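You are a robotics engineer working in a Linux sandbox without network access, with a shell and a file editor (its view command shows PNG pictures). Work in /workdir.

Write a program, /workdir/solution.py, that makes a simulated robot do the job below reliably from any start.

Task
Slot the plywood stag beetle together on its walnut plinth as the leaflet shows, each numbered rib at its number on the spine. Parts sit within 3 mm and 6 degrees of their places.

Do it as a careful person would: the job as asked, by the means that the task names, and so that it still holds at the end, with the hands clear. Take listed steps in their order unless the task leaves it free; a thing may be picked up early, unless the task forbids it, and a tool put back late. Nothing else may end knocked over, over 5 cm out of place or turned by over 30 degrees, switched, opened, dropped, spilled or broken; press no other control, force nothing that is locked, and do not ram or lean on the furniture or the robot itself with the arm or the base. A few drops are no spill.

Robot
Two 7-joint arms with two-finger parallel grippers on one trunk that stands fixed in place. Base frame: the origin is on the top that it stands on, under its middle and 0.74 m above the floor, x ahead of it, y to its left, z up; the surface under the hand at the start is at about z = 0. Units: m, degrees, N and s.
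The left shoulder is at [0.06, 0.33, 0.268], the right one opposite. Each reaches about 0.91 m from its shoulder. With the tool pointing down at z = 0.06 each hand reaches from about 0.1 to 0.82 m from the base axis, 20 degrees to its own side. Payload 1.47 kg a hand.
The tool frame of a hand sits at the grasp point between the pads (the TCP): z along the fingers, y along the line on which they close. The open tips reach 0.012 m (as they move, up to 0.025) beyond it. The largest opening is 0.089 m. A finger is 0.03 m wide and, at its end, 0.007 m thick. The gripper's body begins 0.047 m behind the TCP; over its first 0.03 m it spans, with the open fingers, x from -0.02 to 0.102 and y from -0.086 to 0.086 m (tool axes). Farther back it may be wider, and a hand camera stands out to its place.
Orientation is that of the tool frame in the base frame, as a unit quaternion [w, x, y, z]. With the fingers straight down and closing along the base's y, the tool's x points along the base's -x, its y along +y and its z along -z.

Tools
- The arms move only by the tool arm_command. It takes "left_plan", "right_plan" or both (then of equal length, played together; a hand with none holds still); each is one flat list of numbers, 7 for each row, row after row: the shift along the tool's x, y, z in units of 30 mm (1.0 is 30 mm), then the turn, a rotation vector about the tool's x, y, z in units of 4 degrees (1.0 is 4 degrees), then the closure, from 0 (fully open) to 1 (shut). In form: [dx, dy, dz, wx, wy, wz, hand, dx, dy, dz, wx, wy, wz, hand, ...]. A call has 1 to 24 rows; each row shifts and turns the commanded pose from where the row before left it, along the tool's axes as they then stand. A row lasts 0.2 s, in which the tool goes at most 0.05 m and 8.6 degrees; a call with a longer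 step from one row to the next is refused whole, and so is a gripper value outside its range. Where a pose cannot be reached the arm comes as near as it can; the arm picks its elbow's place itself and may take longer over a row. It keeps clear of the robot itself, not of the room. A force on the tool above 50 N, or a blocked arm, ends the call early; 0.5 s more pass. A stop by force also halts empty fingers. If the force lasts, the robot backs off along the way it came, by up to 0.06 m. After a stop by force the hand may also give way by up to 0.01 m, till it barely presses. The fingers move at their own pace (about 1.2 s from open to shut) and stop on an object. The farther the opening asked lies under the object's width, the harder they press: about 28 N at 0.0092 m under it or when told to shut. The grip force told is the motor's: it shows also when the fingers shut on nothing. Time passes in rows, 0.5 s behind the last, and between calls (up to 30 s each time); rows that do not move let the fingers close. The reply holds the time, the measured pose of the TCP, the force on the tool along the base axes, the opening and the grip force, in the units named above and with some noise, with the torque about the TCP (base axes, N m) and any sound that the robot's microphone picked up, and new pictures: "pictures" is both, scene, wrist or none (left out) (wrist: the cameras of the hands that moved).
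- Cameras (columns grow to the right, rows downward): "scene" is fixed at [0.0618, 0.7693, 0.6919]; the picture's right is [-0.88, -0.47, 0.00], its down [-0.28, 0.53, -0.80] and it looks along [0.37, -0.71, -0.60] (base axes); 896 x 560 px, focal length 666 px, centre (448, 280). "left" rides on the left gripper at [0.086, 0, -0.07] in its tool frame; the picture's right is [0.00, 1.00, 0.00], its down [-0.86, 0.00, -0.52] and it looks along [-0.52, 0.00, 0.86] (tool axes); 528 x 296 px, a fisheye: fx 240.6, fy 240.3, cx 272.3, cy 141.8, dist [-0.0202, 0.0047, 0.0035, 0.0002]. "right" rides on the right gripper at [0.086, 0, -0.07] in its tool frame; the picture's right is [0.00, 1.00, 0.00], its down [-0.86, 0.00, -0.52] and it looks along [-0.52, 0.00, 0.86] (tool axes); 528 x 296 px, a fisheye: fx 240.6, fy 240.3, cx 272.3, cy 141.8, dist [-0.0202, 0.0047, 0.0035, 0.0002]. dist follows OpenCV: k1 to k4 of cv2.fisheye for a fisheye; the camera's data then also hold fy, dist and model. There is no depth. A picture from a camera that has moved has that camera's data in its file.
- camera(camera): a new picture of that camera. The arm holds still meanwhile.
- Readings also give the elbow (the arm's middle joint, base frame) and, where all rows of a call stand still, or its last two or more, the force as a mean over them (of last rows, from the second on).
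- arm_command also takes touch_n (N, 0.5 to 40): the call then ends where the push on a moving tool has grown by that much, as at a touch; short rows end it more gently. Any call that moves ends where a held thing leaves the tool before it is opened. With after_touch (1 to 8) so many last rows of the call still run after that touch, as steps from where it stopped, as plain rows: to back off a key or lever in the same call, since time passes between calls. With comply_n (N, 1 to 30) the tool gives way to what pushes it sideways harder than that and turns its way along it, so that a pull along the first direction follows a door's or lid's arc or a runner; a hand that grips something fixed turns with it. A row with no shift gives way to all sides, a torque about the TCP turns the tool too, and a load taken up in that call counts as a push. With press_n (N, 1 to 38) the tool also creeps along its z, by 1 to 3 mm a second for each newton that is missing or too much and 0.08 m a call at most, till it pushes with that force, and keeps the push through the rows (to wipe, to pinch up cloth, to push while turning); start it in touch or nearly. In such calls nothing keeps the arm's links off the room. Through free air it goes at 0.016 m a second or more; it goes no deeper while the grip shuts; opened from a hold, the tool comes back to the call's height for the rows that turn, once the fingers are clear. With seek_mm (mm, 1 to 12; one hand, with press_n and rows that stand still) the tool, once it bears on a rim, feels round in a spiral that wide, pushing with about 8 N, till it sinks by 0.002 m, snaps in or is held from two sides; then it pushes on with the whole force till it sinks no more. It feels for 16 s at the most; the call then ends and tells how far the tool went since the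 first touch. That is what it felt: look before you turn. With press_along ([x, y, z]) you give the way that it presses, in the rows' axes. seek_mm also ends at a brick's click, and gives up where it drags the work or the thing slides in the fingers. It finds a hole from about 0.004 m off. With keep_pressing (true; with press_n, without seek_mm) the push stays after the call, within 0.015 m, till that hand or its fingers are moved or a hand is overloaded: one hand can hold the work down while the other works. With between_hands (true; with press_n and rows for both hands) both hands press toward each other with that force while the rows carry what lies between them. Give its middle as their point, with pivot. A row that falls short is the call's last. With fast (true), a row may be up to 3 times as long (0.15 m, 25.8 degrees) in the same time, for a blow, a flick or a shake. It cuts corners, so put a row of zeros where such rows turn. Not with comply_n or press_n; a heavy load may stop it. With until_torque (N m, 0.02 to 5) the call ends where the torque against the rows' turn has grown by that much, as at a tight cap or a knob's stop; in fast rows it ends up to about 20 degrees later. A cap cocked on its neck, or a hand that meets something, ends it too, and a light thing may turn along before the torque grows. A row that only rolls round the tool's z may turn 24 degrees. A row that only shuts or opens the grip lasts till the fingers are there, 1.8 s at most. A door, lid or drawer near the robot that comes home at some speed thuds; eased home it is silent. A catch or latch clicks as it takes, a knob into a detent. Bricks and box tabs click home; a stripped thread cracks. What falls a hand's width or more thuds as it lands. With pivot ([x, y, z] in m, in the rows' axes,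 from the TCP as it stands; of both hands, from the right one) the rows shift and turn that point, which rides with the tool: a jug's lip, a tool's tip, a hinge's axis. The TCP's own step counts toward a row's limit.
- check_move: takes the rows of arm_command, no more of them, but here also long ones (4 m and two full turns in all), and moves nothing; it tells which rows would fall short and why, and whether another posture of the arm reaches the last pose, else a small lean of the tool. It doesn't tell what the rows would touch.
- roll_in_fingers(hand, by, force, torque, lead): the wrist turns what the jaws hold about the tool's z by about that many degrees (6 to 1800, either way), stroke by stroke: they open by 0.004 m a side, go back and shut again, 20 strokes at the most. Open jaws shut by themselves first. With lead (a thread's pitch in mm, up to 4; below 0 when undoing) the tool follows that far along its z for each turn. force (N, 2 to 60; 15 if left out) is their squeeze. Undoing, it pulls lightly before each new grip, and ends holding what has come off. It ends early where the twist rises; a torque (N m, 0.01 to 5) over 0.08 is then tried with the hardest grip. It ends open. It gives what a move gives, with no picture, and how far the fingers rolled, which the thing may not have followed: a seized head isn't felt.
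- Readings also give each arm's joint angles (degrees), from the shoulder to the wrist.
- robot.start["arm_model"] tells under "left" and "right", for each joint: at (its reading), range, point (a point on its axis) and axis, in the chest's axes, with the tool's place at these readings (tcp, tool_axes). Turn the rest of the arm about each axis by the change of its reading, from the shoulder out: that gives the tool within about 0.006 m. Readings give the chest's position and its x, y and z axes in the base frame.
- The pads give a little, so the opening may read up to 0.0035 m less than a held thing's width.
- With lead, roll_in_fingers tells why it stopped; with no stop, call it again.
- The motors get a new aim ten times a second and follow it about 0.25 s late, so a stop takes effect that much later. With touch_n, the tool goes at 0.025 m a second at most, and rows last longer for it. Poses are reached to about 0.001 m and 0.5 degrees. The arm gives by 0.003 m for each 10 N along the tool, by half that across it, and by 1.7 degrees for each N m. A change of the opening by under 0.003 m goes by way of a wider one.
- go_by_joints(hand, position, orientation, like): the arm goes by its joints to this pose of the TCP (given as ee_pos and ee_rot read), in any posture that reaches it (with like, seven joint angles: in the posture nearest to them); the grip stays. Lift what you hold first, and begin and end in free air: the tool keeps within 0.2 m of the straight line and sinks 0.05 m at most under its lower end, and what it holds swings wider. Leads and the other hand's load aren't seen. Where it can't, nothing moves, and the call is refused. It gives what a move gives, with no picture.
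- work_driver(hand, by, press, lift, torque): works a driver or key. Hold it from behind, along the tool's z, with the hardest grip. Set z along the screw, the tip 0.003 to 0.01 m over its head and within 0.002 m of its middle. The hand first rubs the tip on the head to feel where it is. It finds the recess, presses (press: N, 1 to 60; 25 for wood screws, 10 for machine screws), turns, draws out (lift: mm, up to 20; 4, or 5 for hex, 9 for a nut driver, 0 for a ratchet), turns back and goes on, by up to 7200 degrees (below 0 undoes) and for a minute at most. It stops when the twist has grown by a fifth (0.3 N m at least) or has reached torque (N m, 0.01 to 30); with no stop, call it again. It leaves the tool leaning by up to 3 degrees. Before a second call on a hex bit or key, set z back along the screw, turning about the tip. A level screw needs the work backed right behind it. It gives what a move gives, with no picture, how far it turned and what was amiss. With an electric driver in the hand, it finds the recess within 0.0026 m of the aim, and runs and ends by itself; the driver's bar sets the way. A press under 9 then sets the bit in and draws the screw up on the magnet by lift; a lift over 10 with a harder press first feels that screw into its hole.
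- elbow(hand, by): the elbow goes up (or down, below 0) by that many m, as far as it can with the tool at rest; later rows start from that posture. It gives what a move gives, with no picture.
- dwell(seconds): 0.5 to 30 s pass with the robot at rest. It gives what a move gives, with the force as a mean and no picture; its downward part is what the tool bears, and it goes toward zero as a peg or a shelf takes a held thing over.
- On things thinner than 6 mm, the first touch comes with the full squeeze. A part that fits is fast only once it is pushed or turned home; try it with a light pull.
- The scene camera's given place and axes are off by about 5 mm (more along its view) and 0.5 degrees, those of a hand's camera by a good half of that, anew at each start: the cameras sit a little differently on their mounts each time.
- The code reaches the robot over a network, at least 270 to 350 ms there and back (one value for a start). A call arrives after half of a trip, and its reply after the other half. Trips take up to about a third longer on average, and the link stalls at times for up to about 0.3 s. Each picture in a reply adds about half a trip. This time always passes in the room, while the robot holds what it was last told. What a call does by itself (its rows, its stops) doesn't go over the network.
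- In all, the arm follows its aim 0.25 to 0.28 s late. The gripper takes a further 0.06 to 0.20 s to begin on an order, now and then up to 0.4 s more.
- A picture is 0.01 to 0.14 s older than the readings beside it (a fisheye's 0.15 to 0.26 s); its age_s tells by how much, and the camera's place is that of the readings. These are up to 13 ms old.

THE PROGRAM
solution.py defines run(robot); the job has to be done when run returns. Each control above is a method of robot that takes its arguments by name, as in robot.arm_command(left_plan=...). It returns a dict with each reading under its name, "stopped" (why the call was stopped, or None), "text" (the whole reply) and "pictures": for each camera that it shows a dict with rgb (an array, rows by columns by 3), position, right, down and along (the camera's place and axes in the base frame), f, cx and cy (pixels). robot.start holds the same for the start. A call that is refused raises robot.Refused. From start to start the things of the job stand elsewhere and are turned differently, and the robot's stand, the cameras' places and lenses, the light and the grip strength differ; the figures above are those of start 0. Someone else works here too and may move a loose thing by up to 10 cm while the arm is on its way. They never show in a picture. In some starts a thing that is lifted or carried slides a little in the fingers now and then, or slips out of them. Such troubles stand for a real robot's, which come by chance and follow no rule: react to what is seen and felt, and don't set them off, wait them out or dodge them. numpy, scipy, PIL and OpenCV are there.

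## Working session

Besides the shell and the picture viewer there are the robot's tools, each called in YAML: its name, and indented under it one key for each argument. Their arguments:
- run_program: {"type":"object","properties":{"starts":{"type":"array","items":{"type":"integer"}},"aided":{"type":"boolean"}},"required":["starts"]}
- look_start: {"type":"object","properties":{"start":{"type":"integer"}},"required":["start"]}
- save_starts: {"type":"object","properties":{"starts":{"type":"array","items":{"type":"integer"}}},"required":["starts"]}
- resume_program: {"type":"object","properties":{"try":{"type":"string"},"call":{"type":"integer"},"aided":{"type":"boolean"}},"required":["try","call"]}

Start 0 reads:
time: 0.0
left_ee_pos: [0.3706, 0.1264, 0.3389]
left_ee_rot: [0.0, 0.0, 1.0, 0.0]
left_force: [0.4, 0.4, -0.6]
left_wrist_torque: [-0.01, 0.02, 0.02]
left_grip_width: 0.0889
left_gripper_force: 0.0
left_joint angles: [58.0, -22.4, -20.0, 119.3, -7.5, 81.9, -139.4]
left_elbow: [0.0431, 0.3982, 0.558]
right_ee_pos: [0.4397, -0.2605, 0.3367]
right_ee_rot: [0.0, 0.0, 1.0, 0.0]
right_force: [0.7, -0.2, 0.1]
right_wrist_torque: [-0.02, -0.01, 0.0]
right_grip_width: 0.0888
right_gripper_force: 0.1
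right_joint angles: [85.8, -39.2, -53.7, 115.3, -30.6, 90.4, -140.9]
right_elbow: [0.092, -0.4923, 0.5138]
chest position: [0.0, -0.0, 0.2681]
chest axes: [[1.0, 0.0004, 0.0], [-0.0004, 1.0, 0.0], [0.0, 0.0, 1.0]]
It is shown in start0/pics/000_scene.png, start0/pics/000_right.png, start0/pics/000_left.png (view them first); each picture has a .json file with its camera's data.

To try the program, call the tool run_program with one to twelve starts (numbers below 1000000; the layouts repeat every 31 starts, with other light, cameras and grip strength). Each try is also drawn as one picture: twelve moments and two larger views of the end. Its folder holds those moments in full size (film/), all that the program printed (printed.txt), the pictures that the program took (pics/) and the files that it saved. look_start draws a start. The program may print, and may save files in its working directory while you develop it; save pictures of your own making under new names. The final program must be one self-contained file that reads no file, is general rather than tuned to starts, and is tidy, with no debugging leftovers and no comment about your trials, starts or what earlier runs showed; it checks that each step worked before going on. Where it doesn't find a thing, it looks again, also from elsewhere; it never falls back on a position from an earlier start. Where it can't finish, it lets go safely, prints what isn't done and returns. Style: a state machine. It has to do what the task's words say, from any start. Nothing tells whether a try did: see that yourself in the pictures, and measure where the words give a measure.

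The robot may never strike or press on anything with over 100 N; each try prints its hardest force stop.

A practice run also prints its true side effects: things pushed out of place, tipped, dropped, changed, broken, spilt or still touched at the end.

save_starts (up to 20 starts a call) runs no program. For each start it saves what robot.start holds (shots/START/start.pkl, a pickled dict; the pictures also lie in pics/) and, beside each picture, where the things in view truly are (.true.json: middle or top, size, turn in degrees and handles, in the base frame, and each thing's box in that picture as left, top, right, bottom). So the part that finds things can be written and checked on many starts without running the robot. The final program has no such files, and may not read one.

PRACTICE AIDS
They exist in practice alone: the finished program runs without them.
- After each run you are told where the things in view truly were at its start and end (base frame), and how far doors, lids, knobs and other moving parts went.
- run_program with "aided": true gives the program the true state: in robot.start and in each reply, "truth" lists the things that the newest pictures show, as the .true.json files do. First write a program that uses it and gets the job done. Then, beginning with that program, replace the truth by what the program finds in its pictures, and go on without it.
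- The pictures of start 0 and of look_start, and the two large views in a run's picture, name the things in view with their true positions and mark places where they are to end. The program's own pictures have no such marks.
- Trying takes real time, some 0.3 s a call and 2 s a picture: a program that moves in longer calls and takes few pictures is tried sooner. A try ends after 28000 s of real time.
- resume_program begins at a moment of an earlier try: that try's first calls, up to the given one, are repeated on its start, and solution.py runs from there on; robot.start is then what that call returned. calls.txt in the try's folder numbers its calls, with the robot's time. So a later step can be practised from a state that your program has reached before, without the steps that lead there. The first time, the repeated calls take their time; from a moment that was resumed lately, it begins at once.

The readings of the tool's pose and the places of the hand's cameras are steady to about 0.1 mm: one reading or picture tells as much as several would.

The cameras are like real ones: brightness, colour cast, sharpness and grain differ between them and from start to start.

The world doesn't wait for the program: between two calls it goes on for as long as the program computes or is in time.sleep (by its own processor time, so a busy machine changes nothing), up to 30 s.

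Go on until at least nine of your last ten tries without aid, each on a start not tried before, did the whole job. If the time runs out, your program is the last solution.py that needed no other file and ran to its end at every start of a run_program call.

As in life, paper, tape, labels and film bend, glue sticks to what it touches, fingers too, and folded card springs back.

```bash
cd /workdir && ls -laR . | head -50 && cat start0/pics/*.json && nproc && free -g && python3 -V
```

```text
.:
total 16
drwxr-xr-x  4 agent agent 4096 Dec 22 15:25 .
drwxr-xr-x 22 root  root  4096 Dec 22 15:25 ..
drwxr-xr-x  2 agent agent 4096 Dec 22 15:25 pics
drwxr-xr-x  3 agent agent 4096 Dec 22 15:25 start0

./pics:
total 8
drwxr-xr-x 2 agent agent 4096 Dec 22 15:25 .
drwxr-xr-x 4 agent agent 4096 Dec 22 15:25 ..

./start0:
total 12
drwxr-xr-x 3 agent agent 4096 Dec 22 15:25 .
drwxr-xr-x 4 agent agent 4096 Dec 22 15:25 ..
drwxr-xr-x 2 agent agent 4096 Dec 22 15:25 pics

./start0/pics:
total 1172
drwxr-xr-x 2 agent agent   4096 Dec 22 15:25 .
drwxr-xr-x 3 agent agent   4096 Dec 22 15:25 ..
-rw-r--r-- 1 agent agent    273 Jan  1  1970 000_left.json
-rw-r--r-- 1 agent agent 242174 Jan  1  1970 000_left.png
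-rw-r--r-- 1 agent agent    274 Jan  1  1970 000_right.json
-rw-r--r-- 1 agent agent 238000 Jan  1  1970 000_right.png
-rw-r--r-- 1 agent agent    199 Jan  1  1970 000_scene.json
-rw-r--r-- 1 agent agent 690026 Jan  1  1970 000_scene.png
{"position": [0.2843, 0.1267, 0.4085], "right": [0.0009, 1.0, -0.0004], "down": [0.8563, -0.0006, 0.5165], "along": [0.5165, -0.0008, -0.8563], "f": 240.6, "cx": 272.3, "cy": 141.8, "fy": 240.3, "dist": [-0.0202, 0.0047, 0.0035, 0.0002], "model": "fisheye", "age_s": 0.166}{"position": [0.3531, -0.2608, 0.4067], "right": [0.0011, 1.0, -0.0006], "down": [0.8563, -0.0005, 0.5165], "along": [0.5165, -0.0011, -0.8563], "f": 240.6, "cx": 272.3, "cy": 141.8, "fy": 240.3, "dist": [-0.0202, 0.0047, 0.0035, 0.0002], "model": "fisheye", "age_s": 0.214}{"position": [0.0618, 0.7693, 0.6919], "right": [-0.8844, -0.4667, 0.0], "down": [-0.2791, 0.5289, -0.8014], "along": [0.3741, -0.7088, -0.5981], "f": 665.9, "cx": 448.0, "cy": 280.0, "age_s": 0.052}2
               total        used        free      shared  buff/cache   available
Mem:               3           0           3           0           0           3
Swap:              0           0           0
Python 3.13.15
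```

View /workdir/start0/pics/000_scene.png

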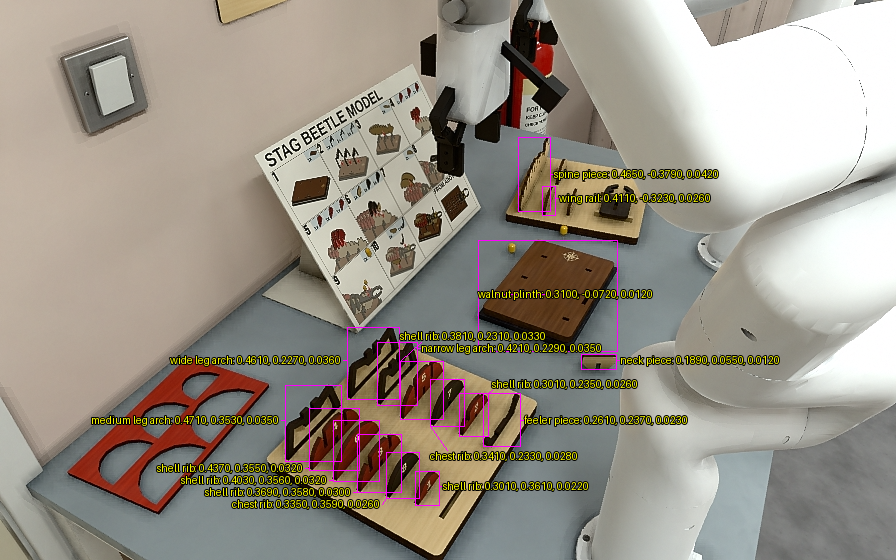

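View /workdir/start0/pics/000_right.png

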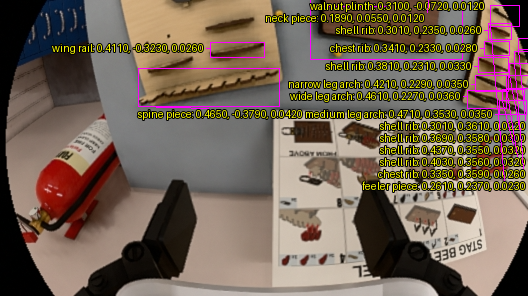

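View /workdir/start0/pics/000_left.png

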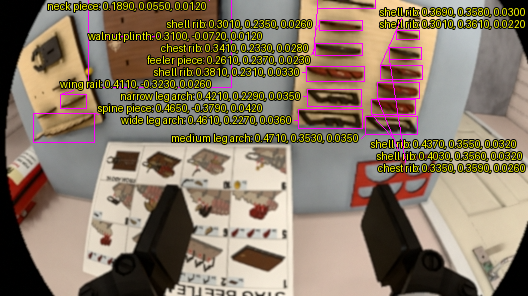

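save_starts:
  starts: [0,1,2,3,4,5,6,7,8,9,10,11,12,13,14,15,16,17,18,19]

```text
shots/0: start.pkl, pics/000_scene.true.json, pics/000_right.true.json, pics/000_left.true.json
shots/1: start.pkl, pics/000_scene.true.json, pics/000_right.true.json, pics/000_left.true.json
shots/2: start.pkl, pics/000_scene.true.json, pics/000_right.true.json, pics/000_left.true.json
shots/3: start.pkl, pics/000_scene.true.json, pics/000_right.true.json, pics/000_left.true.json
shots/4: start.pkl, pics/000_scene.true.json, pics/000_right.true.json, pics/000_left.true.json
shots/5: start.pkl, pics/000_scene.true.json, pics/000_right.true.json, pics/000_left.true.json
shots/6: start.pkl, pics/000_scene.true.json, pics/000_right.true.json, pics/000_left.true.json
shots/7: start.pkl, pics/000_scene.true.json, pics/000_right.true.json, pics/000_left.true.json
shots/8: start.pkl, pics/000_scene.true.json, pics/000_right.true.json, pics/000_left.true.json
shots/9: start.pkl, pics/000_scene.true.json, pics/000_right.true.json, pics/000_left.true.json
shots/10: start.pkl, pics/000_scene.true.json, pics/000_right.true.json, pics/000_left.true.json
shots/11: start.pkl, pics/000_scene.true.json, pics/000_right.true.json, pics/000_left.true.json
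shots/12: start.pkl, pics/000_scene.true.json, pics/000_right.true.json, pics/000_left.true.json
shots/13: start.pkl, pics/000_scene.true.json, pics/000_right.true.json, pics/000_left.true.json
shots/14: start.pkl, pics/000_scene.true.json, pics/000_right.true.json, pics/000_left.true.json
shots/15: start.pkl, pics/000_scene.true.json, pics/000_right.true.json, pics/000_left.true.json
shots/16: start.pkl, pics/000_scene.true.json, pics/000_right.true.json, pics/000_left.true.json
shots/17: start.pkl, pics/000_scene.true.json, pics/000_right.true.json, pics/000_left.true.json
shots/18: start.pkl, pics/000_scene.true.json, pics/000_right.true.json, pics/000_left.true.json
shots/19: start.pkl, pics/000_scene.true.json, pics/000_right.true.json, pics/000_left.true.json
```

save_starts:
  starts: [20,21,22,23,24,25,26,27,28,29,30]

```text
shots/20: start.pkl, pics/000_scene.true.json, pics/000_right.true.json, pics/000_left.true.json
shots/21: start.pkl, pics/000_scene.true.json, pics/000_right.true.json, pics/000_left.true.json
shots/22: start.pkl, pics/000_scene.true.json, pics/000_right.true.json, pics/000_left.true.json
shots/23: start.pkl, pics/000_scene.true.json, pics/000_right.true.json, pics/000_left.true.json
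shots/24: start.pkl, pics/000_scene.true.json, pics/000_right.true.json, pics/000_left.true.json
shots/25: start.pkl, pics/000_scene.true.json, pics/000_right.true.json, pics/000_left.true.json
shots/26: start.pkl, pics/000_scene.true.json, pics/000_right.true.json, pics/000_left.true.json
shots/27: start.pkl, pics/000_scene.true.json, pics/000_right.true.json, pics/000_left.true.json
shots/28: start.pkl, pics/000_scene.true.json, pics/000_right.true.json, pics/000_left.true.json
shots/29: start.pkl, pics/000_scene.true.json, pics/000_right.true.json, pics/000_left.true.json
shots/30: start.pkl, pics/000_scene.true.json, pics/000_right.true.json, pics/000_left.true.json
```

```bash
cd /workdir && ls -la shots/0 shots/0/pics && cat shots/0/pics/000_scene.true.json && python3 -c "
import pickle
d=pickle.load(open('shots/0/start.pkl','rb'))
for k,v in d.items():
    if k=='pictures':
        for c,p in v.items(): print(c,{a:(b if a!='rgb' else b.shape) for a,b in p.items()})
    else: print(k,repr(v))
"; pip list 2>/dev/null
```

```text
shots/0:
total 2404
drwxr-xr-x  3 agent agent    4096 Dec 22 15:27 .
drwxr-xr-x 33 agent agent    4096 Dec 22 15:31 ..
drwxr-xr-x  2 agent agent    4096 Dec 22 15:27 pics
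-rw-r--r--  1 agent agent 2447880 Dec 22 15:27 start.pkl

shots/0/pics:
total 1140
drwxr-xr-x 2 agent agent   4096 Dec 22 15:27 .
drwxr-xr-x 3 agent agent   4096 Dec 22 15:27 ..
-rw-r--r-- 1 agent agent    273 Jan  1  1970 000_left.json
-rw-r--r-- 1 agent agent 217183 Jan  1  1970 000_left.png
-rw-r--r-- 1 agent agent   2750 Jan  1  1970 000_left.true.json
-rw-r--r-- 1 agent agent    274 Jan  1  1970 000_right.json
-rw-r--r-- 1 agent agent 218510 Jan  1  1970 000_right.png
-rw-r--r-- 1 agent agent   2751 Jan  1  1970 000_right.true.json
-rw-r--r-- 1 agent agent    199 Jan  1  1970 000_scene.json
-rw-r--r-- 1 agent agent 691752 Jan  1  1970 000_scene.png
-rw-r--r-- 1 agent agent   2776 Jan  1  1970 000_scene.true.json
{"time_s": 0.0, "things": [{"name": "walnut plinth", "centre": [0.31, -0.072, 0.012], "size": [0.228, 0.154, 0.024], "yaw": -91.0, "tilt": 0, "foot_top_z": [0.0, 0.024], "box": [478, 240, 617, 351]}, {"name": "wide leg arch", "centre": [0.461, 0.227, 0.036], "size": [0.114, 0.006, 0.059], "yaw": -93.0, "tilt": 0, "foot_top_z": [0.006, 0.065], "box": [347, 327, 399, 399]}, {"name": "medium leg arch", "centre": [0.471, 0.353, 0.035], "size": [0.102, 0.006, 0.059], "yaw": -93.0, "tilt": 0, "foot_top_z": [0.006, 0.065], "box": [285, 385, 341, 461]}, {"name": "narrow leg arch", "centre": [0.421, 0.229, 0.035], "size": [0.09, 0.006, 0.059], "yaw": -93.0, "tilt": 0, "foot_top_z": [0.006, 0.065], "box": [377, 342, 417, 405]}, {"name": "shell rib", "centre": [0.301, 0.361, 0.022], "size": [0.044, 0.006, 0.032], "yaw": -93.0, "tilt": 0, "foot_top_z": [0.006, 0.038], "box": [415, 471, 439, 505]}, {"name": "shell rib", "centre": [0.301, 0.235, 0.026], "size": [0.068, 0.006, 0.04], "yaw": -93.0, "tilt": 0, "foot_top_z": [0.006, 0.046], "box": [459, 393, 488, 436]}, {"name":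 "shell rib", "centre": [0.369, 0.358, 0.03], "size": [0.084, 0.006, 0.047], "yaw": -93.0, "tilt": 0, "foot_top_z": [0.006, 0.053], "box": [357, 434, 401, 492]}, {"name": "shell rib", "centre": [0.437, 0.355, 0.032], "size": [0.094, 0.006, 0.051], "yaw": -93.0, "tilt": 0, "foot_top_z": [0.006, 0.057], "box": [309, 408, 359, 470]}, {"name": "shell rib", "centre": [0.381, 0.231, 0.033], "size": [0.1, 0.006, 0.053], "yaw": -93.0, "tilt": 0, "foot_top_z": [0.006, 0.059], "box": [400, 361, 443, 419]}, {"name": "shell rib", "centre": [0.403, 0.356, 0.032], "size": [0.088, 0.006, 0.051], "yaw": -93.0, "tilt": 0, "foot_top_z": [0.006, 0.057], "box": [333, 420, 379, 481]}, {"name": "chest rib", "centre": [0.341, 0.233, 0.028], "size": [0.078, 0.006, 0.044], "yaw": -93.0, "tilt": 0, "foot_top_z": [0.006, 0.05], "box": [430, 379, 464, 426]}, {"name": "chest rib", "centre": [0.335, 0.359, 0.026], "size": [0.062, 0.006, 0.04], "yaw": -93.0, "tilt": 0, "foot_top_z": [0.006, 0.046], "box": [386, 452, 419, 498]}, {"name": "neck piece", "centre": [0.189, 0.055, 0.012], "size": [0.048, 0.006, 0.024], "yaw": 28.0, "tilt": 0, "foot_top_z": [0.0, 0.024], "box": [581, 354, 616, 369]}, {"name": "feeler piece", "centre": [0.261, 0.237, 0.023], "size": [0.093, 0.006, 0.034], "yaw": -93.0, "tilt": 0, "foot_top_z": [0.006, 0.04], "box": [483, 393, 520, 446]}, {"name": "spine piece", "centre": [0.465, -0.379, 0.042], "size": [0.253, 0.006, 0.073], "yaw": -81.0, "tilt": 0, "foot_top_z": [0.006, 0.079], "box": [518, 137, 550, 211]}, {"name": "wing rail", "centre": [0.411, -0.323, 0.026], "size": [0.09, 0.006, 0.04], "yaw": -81.0, "tilt": 0, "foot_top_z": [0.006, 0.046], "box": [542, 186, 555, 215]}]}stopped None
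text 'time: 0.0\nleft_ee_pos: [0.3706, 0.1264, 0.3389]\nleft_ee_rot: [0.0, 0.0, 1.0, 0.0]\nleft_force: [0.4, 0.4, -0.6]\nleft_wrist_torque: [-0.01, 0.02, 0.02]\nleft_grip_width: 0.0889\nleft_gripper_force: 0.0\nleft_joint angles: [58.0, -22.4, -20.0, 119.3, -7.5, 81.9, -139.4]\nleft_elbow: [0.0431, 0.3982, 0.558]\nright_ee_pos: [0.4397, -0.2605, 0.3367]\nright_ee_rot: [0.0, 0.0, 1.0, 0.0]\nright_force: [0.7, -0.2, 0.1]\nright_wrist_torque: [-0.02, -0.01, 0.0]\nright_grip_width: 0.0888\nright_gripper_force: 0.1\nright_joint angles: [85.8, -39.2, -53.7, 115.3, -30.6, 90.4, -140.9]\nright_elbow: [0.092, -0.4923, 0.5138]\nchest position: [0.0, -0.0, 0.2681]\nchest axes: [[1.0, 0.0004, 0.0], [-0.0004, 1.0, 0.0], [0.0, 0.0, 1.0]]'
time 0.0
left_ee_pos [0.3706, 0.1264, 0.3389]
left_ee_rot [0.0, 0.0, 1.0, 0.0]
left_force [0.4, 0.4, -0.6]
left_wrist_torque [-0.01, 0.02, 0.02]
left_grip_width 0.0889
left_gripper_force 0.0
left_joint angles [58.0, -22.4, -20.0, 119.3, -7.5, 81.9, -139.4]
left_elbow [0.0431, 0.3982, 0.558]
right_ee_pos [0.4397, -0.2605, 0.3367]
right_ee_rot [0.0, 0.0, 1.0, 0.0]
right_force [0.7, -0.2, 0.1]
right_wrist_torque [-0.02, -0.01, 0.0]
right_grip_width 0.0888
right_gripper_force 0.1
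right_joint angles [85.8, -39.2, -53.7, 115.3, -30.6, 90.4, -140.9]
right_elbow [0.092, -0.4923, 0.5138]
chest position [0.0, -0.0, 0.2681]
chest axes [[1.0, 0.0004, 0.0], [-0.0004, 1.0, 0.0], [0.0, 0.0, 1.0]]
scene {'position': array([0.0618, 0.7693, 0.6919]), 'right': array([-0.8844, -0.4667,  0.    ]), 'down': array([-0.2791,  0.5289, -0.8014]), 'along': array([ 0.3741, -0.7088, -0.5981]), 'f': 665.9, 'cx': 448.0, 'cy': 280.0, 'age_s': 0.052, 'rgb': (560, 896, 3)}
right {'position': array([ 0.3531, -0.2608,  0.4067]), 'right': array([ 1.1e-03,  1.0e+00, -6.0e-04]), 'down': array([ 8.563e-01, -5.000e-04,  5.165e-01]), 'along': array([ 0.5165, -0.0011, -0.8563]), 'f': 240.6, 'cx': 272.3, 'cy': 141.8, 'fy': 240.3, 'dist': array([-0.0202,  0.0047,  0.0035,  0.0002]), 'model': 'fisheye', 'age_s': 0.214, 'rgb': (296, 528, 3)}
left {'position': array([0.2843, 0.1267, 0.4085]), 'right': array([ 9.e-04,  1.e+00, -4.e-04]), 'down': array([ 8.563e-01, -6.000e-04,  5.165e-01]), 'along': array([ 5.165e-01, -8.000e-04, -8.563e-01]), 'f': 240.6, 'cx': 272.3, 'cy': 141.8, 'fy': 240.3, 'dist': array([-0.0202,  0.0047,  0.0035,  0.0002]), 'model': 'fisheye', 'age_s': 0.166, 'rgb': (296, 528, 3)}
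arm_model {'left': {'at': [58.04, -22.37, -19.97, 119.29, -7.54, 81.92, -139.44], 'range': [[-175.0, 175.0], [-116.0, 118.0], [-175.0, 175.0], [-3.0, 181.0], [-175.0, 175.0], [-95.0, 178.0], [-175.0, 175.0]], 'point': [[0.06, 0.33, 0.0], [0.06, 0.33, 0.0], [0.001, 0.4246, 0.271], [0.0404, 0.3954, 0.2898], [0.3129, 0.1757, 0.3177], [0.3129, 0.1757, 0.3177], [0.3706, 0.1263, 0.2207]], 'axis': [[0.0, 0.0, -1.0], [0.8485, 0.5293, 0.0], [0.2014, -0.3228, -0.9248], [0.6303, 0.7654, -0.13], [-0.7525, 0.6435, 0.1405], [0.6499, 0.76, 0.0], [0.0, 0.0, 1.0]], 'slides': [False, False, False, False, False, False, False], 'tcp': [0.3706, 0.1263, 0.0709], 'tool_axes': [[-1.0, -0.0004, 0.0], [-0.0004, 1.0, 0.0], [0.0, 0.0, -1.0]]}, 'right': {'at': [85.83, -39.21, -53.66, 115.34, -30.62, 90.4, -140.9], 'range': [[-175.0, 175.0], [-116.0, 118.0], [-175.0, 175.0], [-3.0, 181.0], [-175.0, 175.0], [-95.0, 178.0], [-175.0, 175.0]], 'point': [[0.06, -0.33, 0.0], [0.06, -0.33, 0.0], [0.0465, -0.5147, 0.2271], [0.0905, -0.4938, 0.2467], [0.3807, -0.3086, 0.3158], [0.3807, -0.3086, 0.3158], [0.4397, -0.2607, 0.2188]], 'axis': [[0.0, 0.0, 1.0], [-0.9974, 0.0726, 0.0], [-0.0459, -0.6305, 0.7748], [-0.5457, 0.6655, 0.5092], [0.7758, 0.6309, 0.007], [-0.6309, 0.7759, -0.0001], [0.0, -0.0001, -1.0]], 'slides': [False, False, False, False, False, False, False], 'tcp': [0.4397, -0.2607, 0.069], 'tool_axes': [[-1.0, -0.0003, 0.0], [-0.0003, 1.0, -0.0001], [0.0, -0.0001, -1.0]]}}
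```

View /workdir/shots/0/pics/000_scene.png

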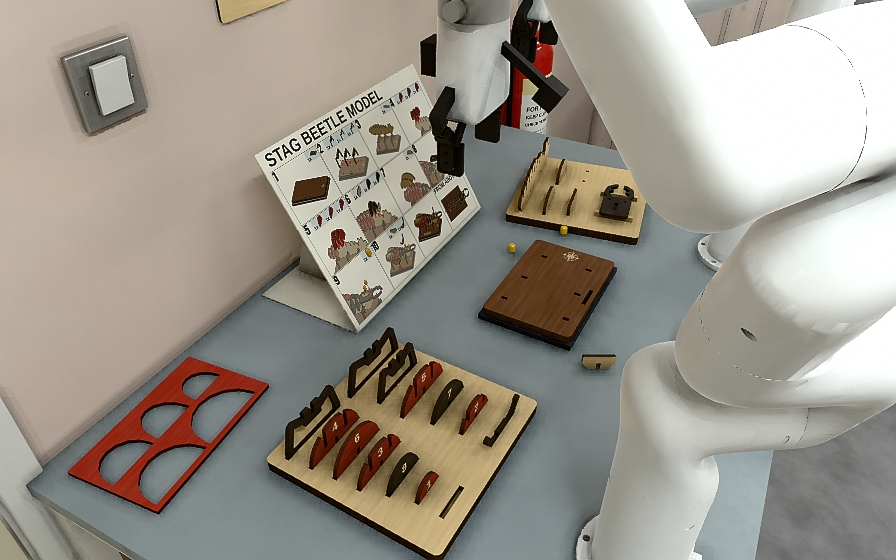

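```bash
cd /workdir && cat > lib_truth.py <<'E'
import json,glob
def truth(s):
    out=[]
    for f in sorted(glob.glob(f'/workdir/shots/{s}/pics/*.true.json')):
        for t in json.load(open(f))['things']:
            if not any(o['name']==t['name'] and o['centre']==t['centre'] for o in out if 'centre' in o and 'centre' in t): out.append(t)
    return out
E
python3 -c "
from lib_truth import *
import collections
c=collections.Counter()
for s in range(31):
    for t in truth(s): c[(t['name'],tuple(t.get('size',[])))]+=1
for k,v in sorted(c.items()): print(k,v)
for s in (0,1,2):
    print(s)
    for t in truth(s): print({k:v for k,v in t.items() if k!='box'})
"
python3 -c "
from PIL import Image
for k in range(0,31,6):
    im=Image.new('RGB',(896*2,560*3))
    for i in range(6):
        if k+i<31: im.paste(Image.open(f'shots/{k+i}/pics/000_scene.png'),((i%2)*896,(i//2)*560))
    im.save(f'pics/m{k}.png')
"
```

```text
('chest rib', (0.062, 0.006, 0.04)) 31
('chest rib', (0.078, 0.006, 0.044)) 31
('feeler piece', (0.093, 0.006, 0.034)) 31
('medium leg arch', (0.102, 0.006, 0.059)) 31
('narrow leg arch', (0.09, 0.006, 0.059)) 31
('neck piece', (0.048, 0.006, 0.024)) 31
('shell rib', (0.044, 0.006, 0.032)) 31
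('shell rib', (0.068, 0.006, 0.04)) 31
('shell rib', (0.084, 0.006, 0.047)) 31
('shell rib', (0.088, 0.006, 0.051)) 31
('shell rib', (0.094, 0.006, 0.051)) 31
('shell rib', (0.1, 0.006, 0.053)) 31
('spine piece', (0.253, 0.006, 0.073)) 31
('walnut plinth', (0.228, 0.154, 0.024)) 31
('wide leg arch', (0.114, 0.006, 0.059)) 31
('wing rail', (0.09, 0.006, 0.04)) 31
0
{'name': 'walnut plinth', 'centre': [0.31, -0.072, 0.012], 'size': [0.228, 0.154, 0.024], 'yaw': -91.0, 'tilt': 0, 'foot_top_z': [0.0, 0.024]}
{'name': 'wide leg arch', 'centre': [0.461, 0.227, 0.036], 'size': [0.114, 0.006, 0.059], 'yaw': -93.0, 'tilt': 0, 'foot_top_z': [0.006, 0.065]}
{'name': 'medium leg arch', 'centre': [0.471, 0.353, 0.035], 'size': [0.102, 0.006, 0.059], 'yaw': -93.0, 'tilt': 0, 'foot_top_z': [0.006, 0.065]}
{'name': 'narrow leg arch', 'centre': [0.421, 0.229, 0.035], 'size': [0.09, 0.006, 0.059], 'yaw': -93.0, 'tilt': 0, 'foot_top_z': [0.006, 0.065]}
{'name': 'shell rib', 'centre': [0.301, 0.361, 0.022], 'size': [0.044, 0.006, 0.032], 'yaw': -93.0, 'tilt': 0, 'foot_top_z': [0.006, 0.038]}
{'name': 'shell rib', 'centre': [0.301, 0.235, 0.026], 'size': [0.068, 0.006, 0.04], 'yaw': -93.0, 'tilt': 0, 'foot_top_z': [0.006, 0.046]}
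{'name': 'shell rib', 'centre': [0.369, 0.358, 0.03], 'size': [0.084, 0.006, 0.047], 'yaw': -93.0, 'tilt': 0, 'foot_top_z': [0.006, 0.053]}
{'name': 'shell rib', 'centre': [0.437, 0.355, 0.032], 'size': [0.094, 0.006, 0.051], 'yaw': -93.0, 'tilt': 0, 'foot_top_z': [0.006, 0.057]}
{'name': 'shell rib', 'centre': [0.381, 0.231, 0.033], 'size': [0.1, 0.006, 0.053], 'yaw': -93.0, 'tilt': 0, 'foot_top_z': [0.006, 0.059]}
{'name': 'shell rib', 'centre': [0.403, 0.356, 0.032], 'size': [0.088, 0.006, 0.051], 'yaw': -93.0, 'tilt': 0, 'foot_top_z': [0.006, 0.057]}
{'name': 'chest rib', 'centre': [0.341, 0.233, 0.028], 'size': [0.078, 0.006, 0.044], 'yaw': -93.0, 'tilt': 0, 'foot_top_z': [0.006, 0.05]}
{'name': 'chest rib', 'centre': [0.335, 0.359, 0.026], 'size': [0.062, 0.006, 0.04], 'yaw': -93.0, 'tilt': 0, 'foot_top_z': [0.006, 0.046]}
{'name': 'neck piece', 'centre': [0.189, 0.055, 0.012], 'size': [0.048, 0.006, 0.024], 'yaw': 28.0, 'tilt': 0, 'foot_top_z': [0.0, 0.024]}
{'name': 'feeler piece', 'centre': [0.261, 0.237, 0.023], 'size': [0.093, 0.006, 0.034], 'yaw': -93.0, 'tilt': 0, 'foot_top_z': [0.006, 0.04]}
{'name': 'spine piece', 'centre': [0.465, -0.379, 0.042], 'size': [0.253, 0.006, 0.073], 'yaw': -81.0, 'tilt': 0, 'foot_top_z': [0.006, 0.079]}
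{'name': 'wing rail', 'centre': [0.411, -0.323, 0.026], 'size': [0.09, 0.006, 0.04], 'yaw': -81.0, 'tilt': 0, 'foot_top_z': [0.006, 0.046]}
1
{'name': 'walnut plinth', 'centre': [0.318, 0.172, 0.012], 'size': [0.228, 0.154, 0.024], 'yaw': -66.0, 'tilt': 0, 'foot_top_z': [0.0, 0.024]}
{'name': 'wide leg arch', 'centre': [0.461, 0.422, 0.036], 'size': [0.114, 0.006, 0.059], 'yaw': -90.0, 'tilt': 0, 'foot_top_z': [0.006, 0.065]}
{'name': 'medium leg arch', 'centre': [0.465, 0.548, 0.035], 'size': [0.102, 0.006, 0.059], 'yaw': -90.0, 'tilt': 0, 'foot_top_z': [0.006, 0.065]}
{'name': 'narrow leg arch', 'centre': [0.421, 0.422, 0.035], 'size': [0.09, 0.006, 0.059], 'yaw': -90.0, 'tilt': 0, 'foot_top_z': [0.006, 0.065]}
{'name': 'shell rib', 'centre': [0.295, 0.548, 0.022], 'size': [0.044, 0.006, 0.032], 'yaw': -90.0, 'tilt': 0, 'foot_top_z': [0.006, 0.038]}
{'name': 'shell rib', 'centre': [0.301, 0.422, 0.026], 'size': [0.068, 0.006, 0.04], 'yaw': -90.0, 'tilt': 0, 'foot_top_z': [0.006, 0.046]}
{'name': 'shell rib', 'centre': [0.363, 0.548, 0.03], 'size': [0.084, 0.006, 0.047], 'yaw': -90.0, 'tilt': 0, 'foot_top_z': [0.006, 0.053]}
{'name': 'shell rib', 'centre': [0.431, 0.548, 0.032], 'size': [0.094, 0.006, 0.051], 'yaw': -90.0, 'tilt': 0, 'foot_top_z': [0.006, 0.057]}
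{'name': 'shell rib', 'centre': [0.381, 0.422, 0.033], 'size': [0.1, 0.006, 0.053], 'yaw': -90.0, 'tilt': 0, 'foot_top_z': [0.006, 0.059]}
{'name': 'shell rib', 'centre': [0.397, 0.548, 0.032], 'size': [0.088, 0.006, 0.051], 'yaw': -90.0, 'tilt': 0, 'foot_top_z': [0.006, 0.057]}
{'name': 'chest rib', 'centre': [0.341, 0.422, 0.028], 'size': [0.078, 0.006, 0.044], 'yaw': -90.0, 'tilt': 0, 'foot_top_z': [0.006, 0.05]}
{'name': 'chest rib', 'centre': [0.329, 0.548, 0.026], 'size': [0.062, 0.006, 0.04], 'yaw': -90.0, 'tilt': 0, 'foot_top_z': [0.006, 0.046]}
{'name': 'neck piece', 'centre': [0.602, 0.431, 0.012], 'size': [0.048, 0.006, 0.024], 'yaw': 167.0, 'tilt': 0, 'foot_top_z': [0.0, 0.024]}
{'name': 'feeler piece', 'centre': [0.261, 0.422, 0.023], 'size': [0.093, 0.006, 0.034], 'yaw': -90.0, 'tilt': 0, 'foot_top_z': [0.006, 0.04]}
{'name': 'spine piece', 'centre': [0.463, -0.157, 0.042], 'size': [0.253, 0.006, 0.073], 'yaw': -90.0, 'tilt': 0, 'foot_top_z': [0.006, 0.079]}
{'name': 'wing rail', 'centre': [0.418, -0.093, 0.026], 'size': [0.09, 0.006, 0.04], 'yaw': -90.0, 'tilt': 0, 'foot_top_z': [0.006, 0.046]}
2
{'name': 'walnut plinth', 'centre': [0.249, 0.167, 0.012], 'size': [0.228, 0.154, 0.024], 'yaw': -133.0, 'tilt': 0, 'foot_top_z': [0.0, 0.024]}
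{'name': 'wide leg arch', 'centre': [0.474, 0.421, 0.036], 'size': [0.114, 0.006, 0.059], 'yaw': -89.0, 'tilt': 0, 'foot_top_z': [0.006, 0.065]}
{'name': 'medium leg arch', 'centre': [0.475, 0.547, 0.035], 'size': [0.102, 0.006, 0.059], 'yaw': -89.0, 'tilt': 0, 'foot_top_z': [0.006, 0.065]}
{'name': 'narrow leg arch', 'centre': [0.434, 0.42, 0.035], 'size': [0.09, 0.006, 0.059], 'yaw': -89.0, 'tilt': 0, 'foot_top_z': [0.006, 0.065]}
{'name': 'shell rib', 'centre': [0.306, 0.543, 0.022], 'size': [0.044, 0.006, 0.032], 'yaw': -89.0, 'tilt': 0, 'foot_top_z': [0.006, 0.038]}
{'name': 'shell rib', 'centre': [0.314, 0.417, 0.026], 'size': [0.068, 0.006, 0.04], 'yaw': -89.0, 'tilt': 0, 'foot_top_z': [0.006, 0.046]}
{'name': 'shell rib', 'centre': [0.374, 0.544, 0.03], 'size': [0.084, 0.006, 0.047], 'yaw': -89.0, 'tilt': 0, 'foot_top_z': [0.006, 0.053]}
{'name': 'shell rib', 'centre': [0.442, 0.546, 0.032], 'size': [0.094, 0.006, 0.051], 'yaw': -89.0, 'tilt': 0, 'foot_top_z': [0.006, 0.057]}
{'name': 'shell rib', 'centre': [0.394, 0.419, 0.033], 'size': [0.1, 0.006, 0.053], 'yaw': -89.0, 'tilt': 0, 'foot_top_z': [0.006, 0.059]}
{'name': 'shell rib', 'centre': [0.408, 0.545, 0.032], 'size': [0.088, 0.006, 0.051], 'yaw': -89.0, 'tilt': 0, 'foot_top_z': [0.006, 0.057]}
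{'name': 'chest rib', 'centre': [0.354, 0.418, 0.028], 'size': [0.078, 0.006, 0.044], 'yaw': -89.0, 'tilt': 0, 'foot_top_z': [0.006, 0.05]}
{'name': 'chest rib', 'centre': [0.34, 0.544, 0.026], 'size': [0.062, 0.006, 0.04], 'yaw': -89.0, 'tilt': 0, 'foot_top_z': [0.006, 0.046]}
{'name': 'neck piece', 'centre': [0.17, 0.579, 0.012], 'size': [0.048, 0.006, 0.024], 'yaw': 49.0, 'tilt': 0, 'foot_top_z': [0.0, 0.024]}
{'name': 'feeler piece', 'centre': [0.274, 0.416, 0.023], 'size': [0.093, 0.006, 0.034], 'yaw': -89.0, 'tilt': 0, 'foot_top_z': [0.006, 0.04]}
{'name': 'spine piece', 'centre': [0.47, -0.154, 0.042], 'size': [0.253, 0.006, 0.073], 'yaw': -83.0, 'tilt': 0, 'foot_top_z': [0.006, 0.079]}
{'name': 'wing rail', 'centre': [0.417, -0.097, 0.026], 'size': [0.09, 0.006, 0.04], 'yaw': -83.0, 'tilt': 0, 'foot_top_z': [0.006, 0.046]}
```

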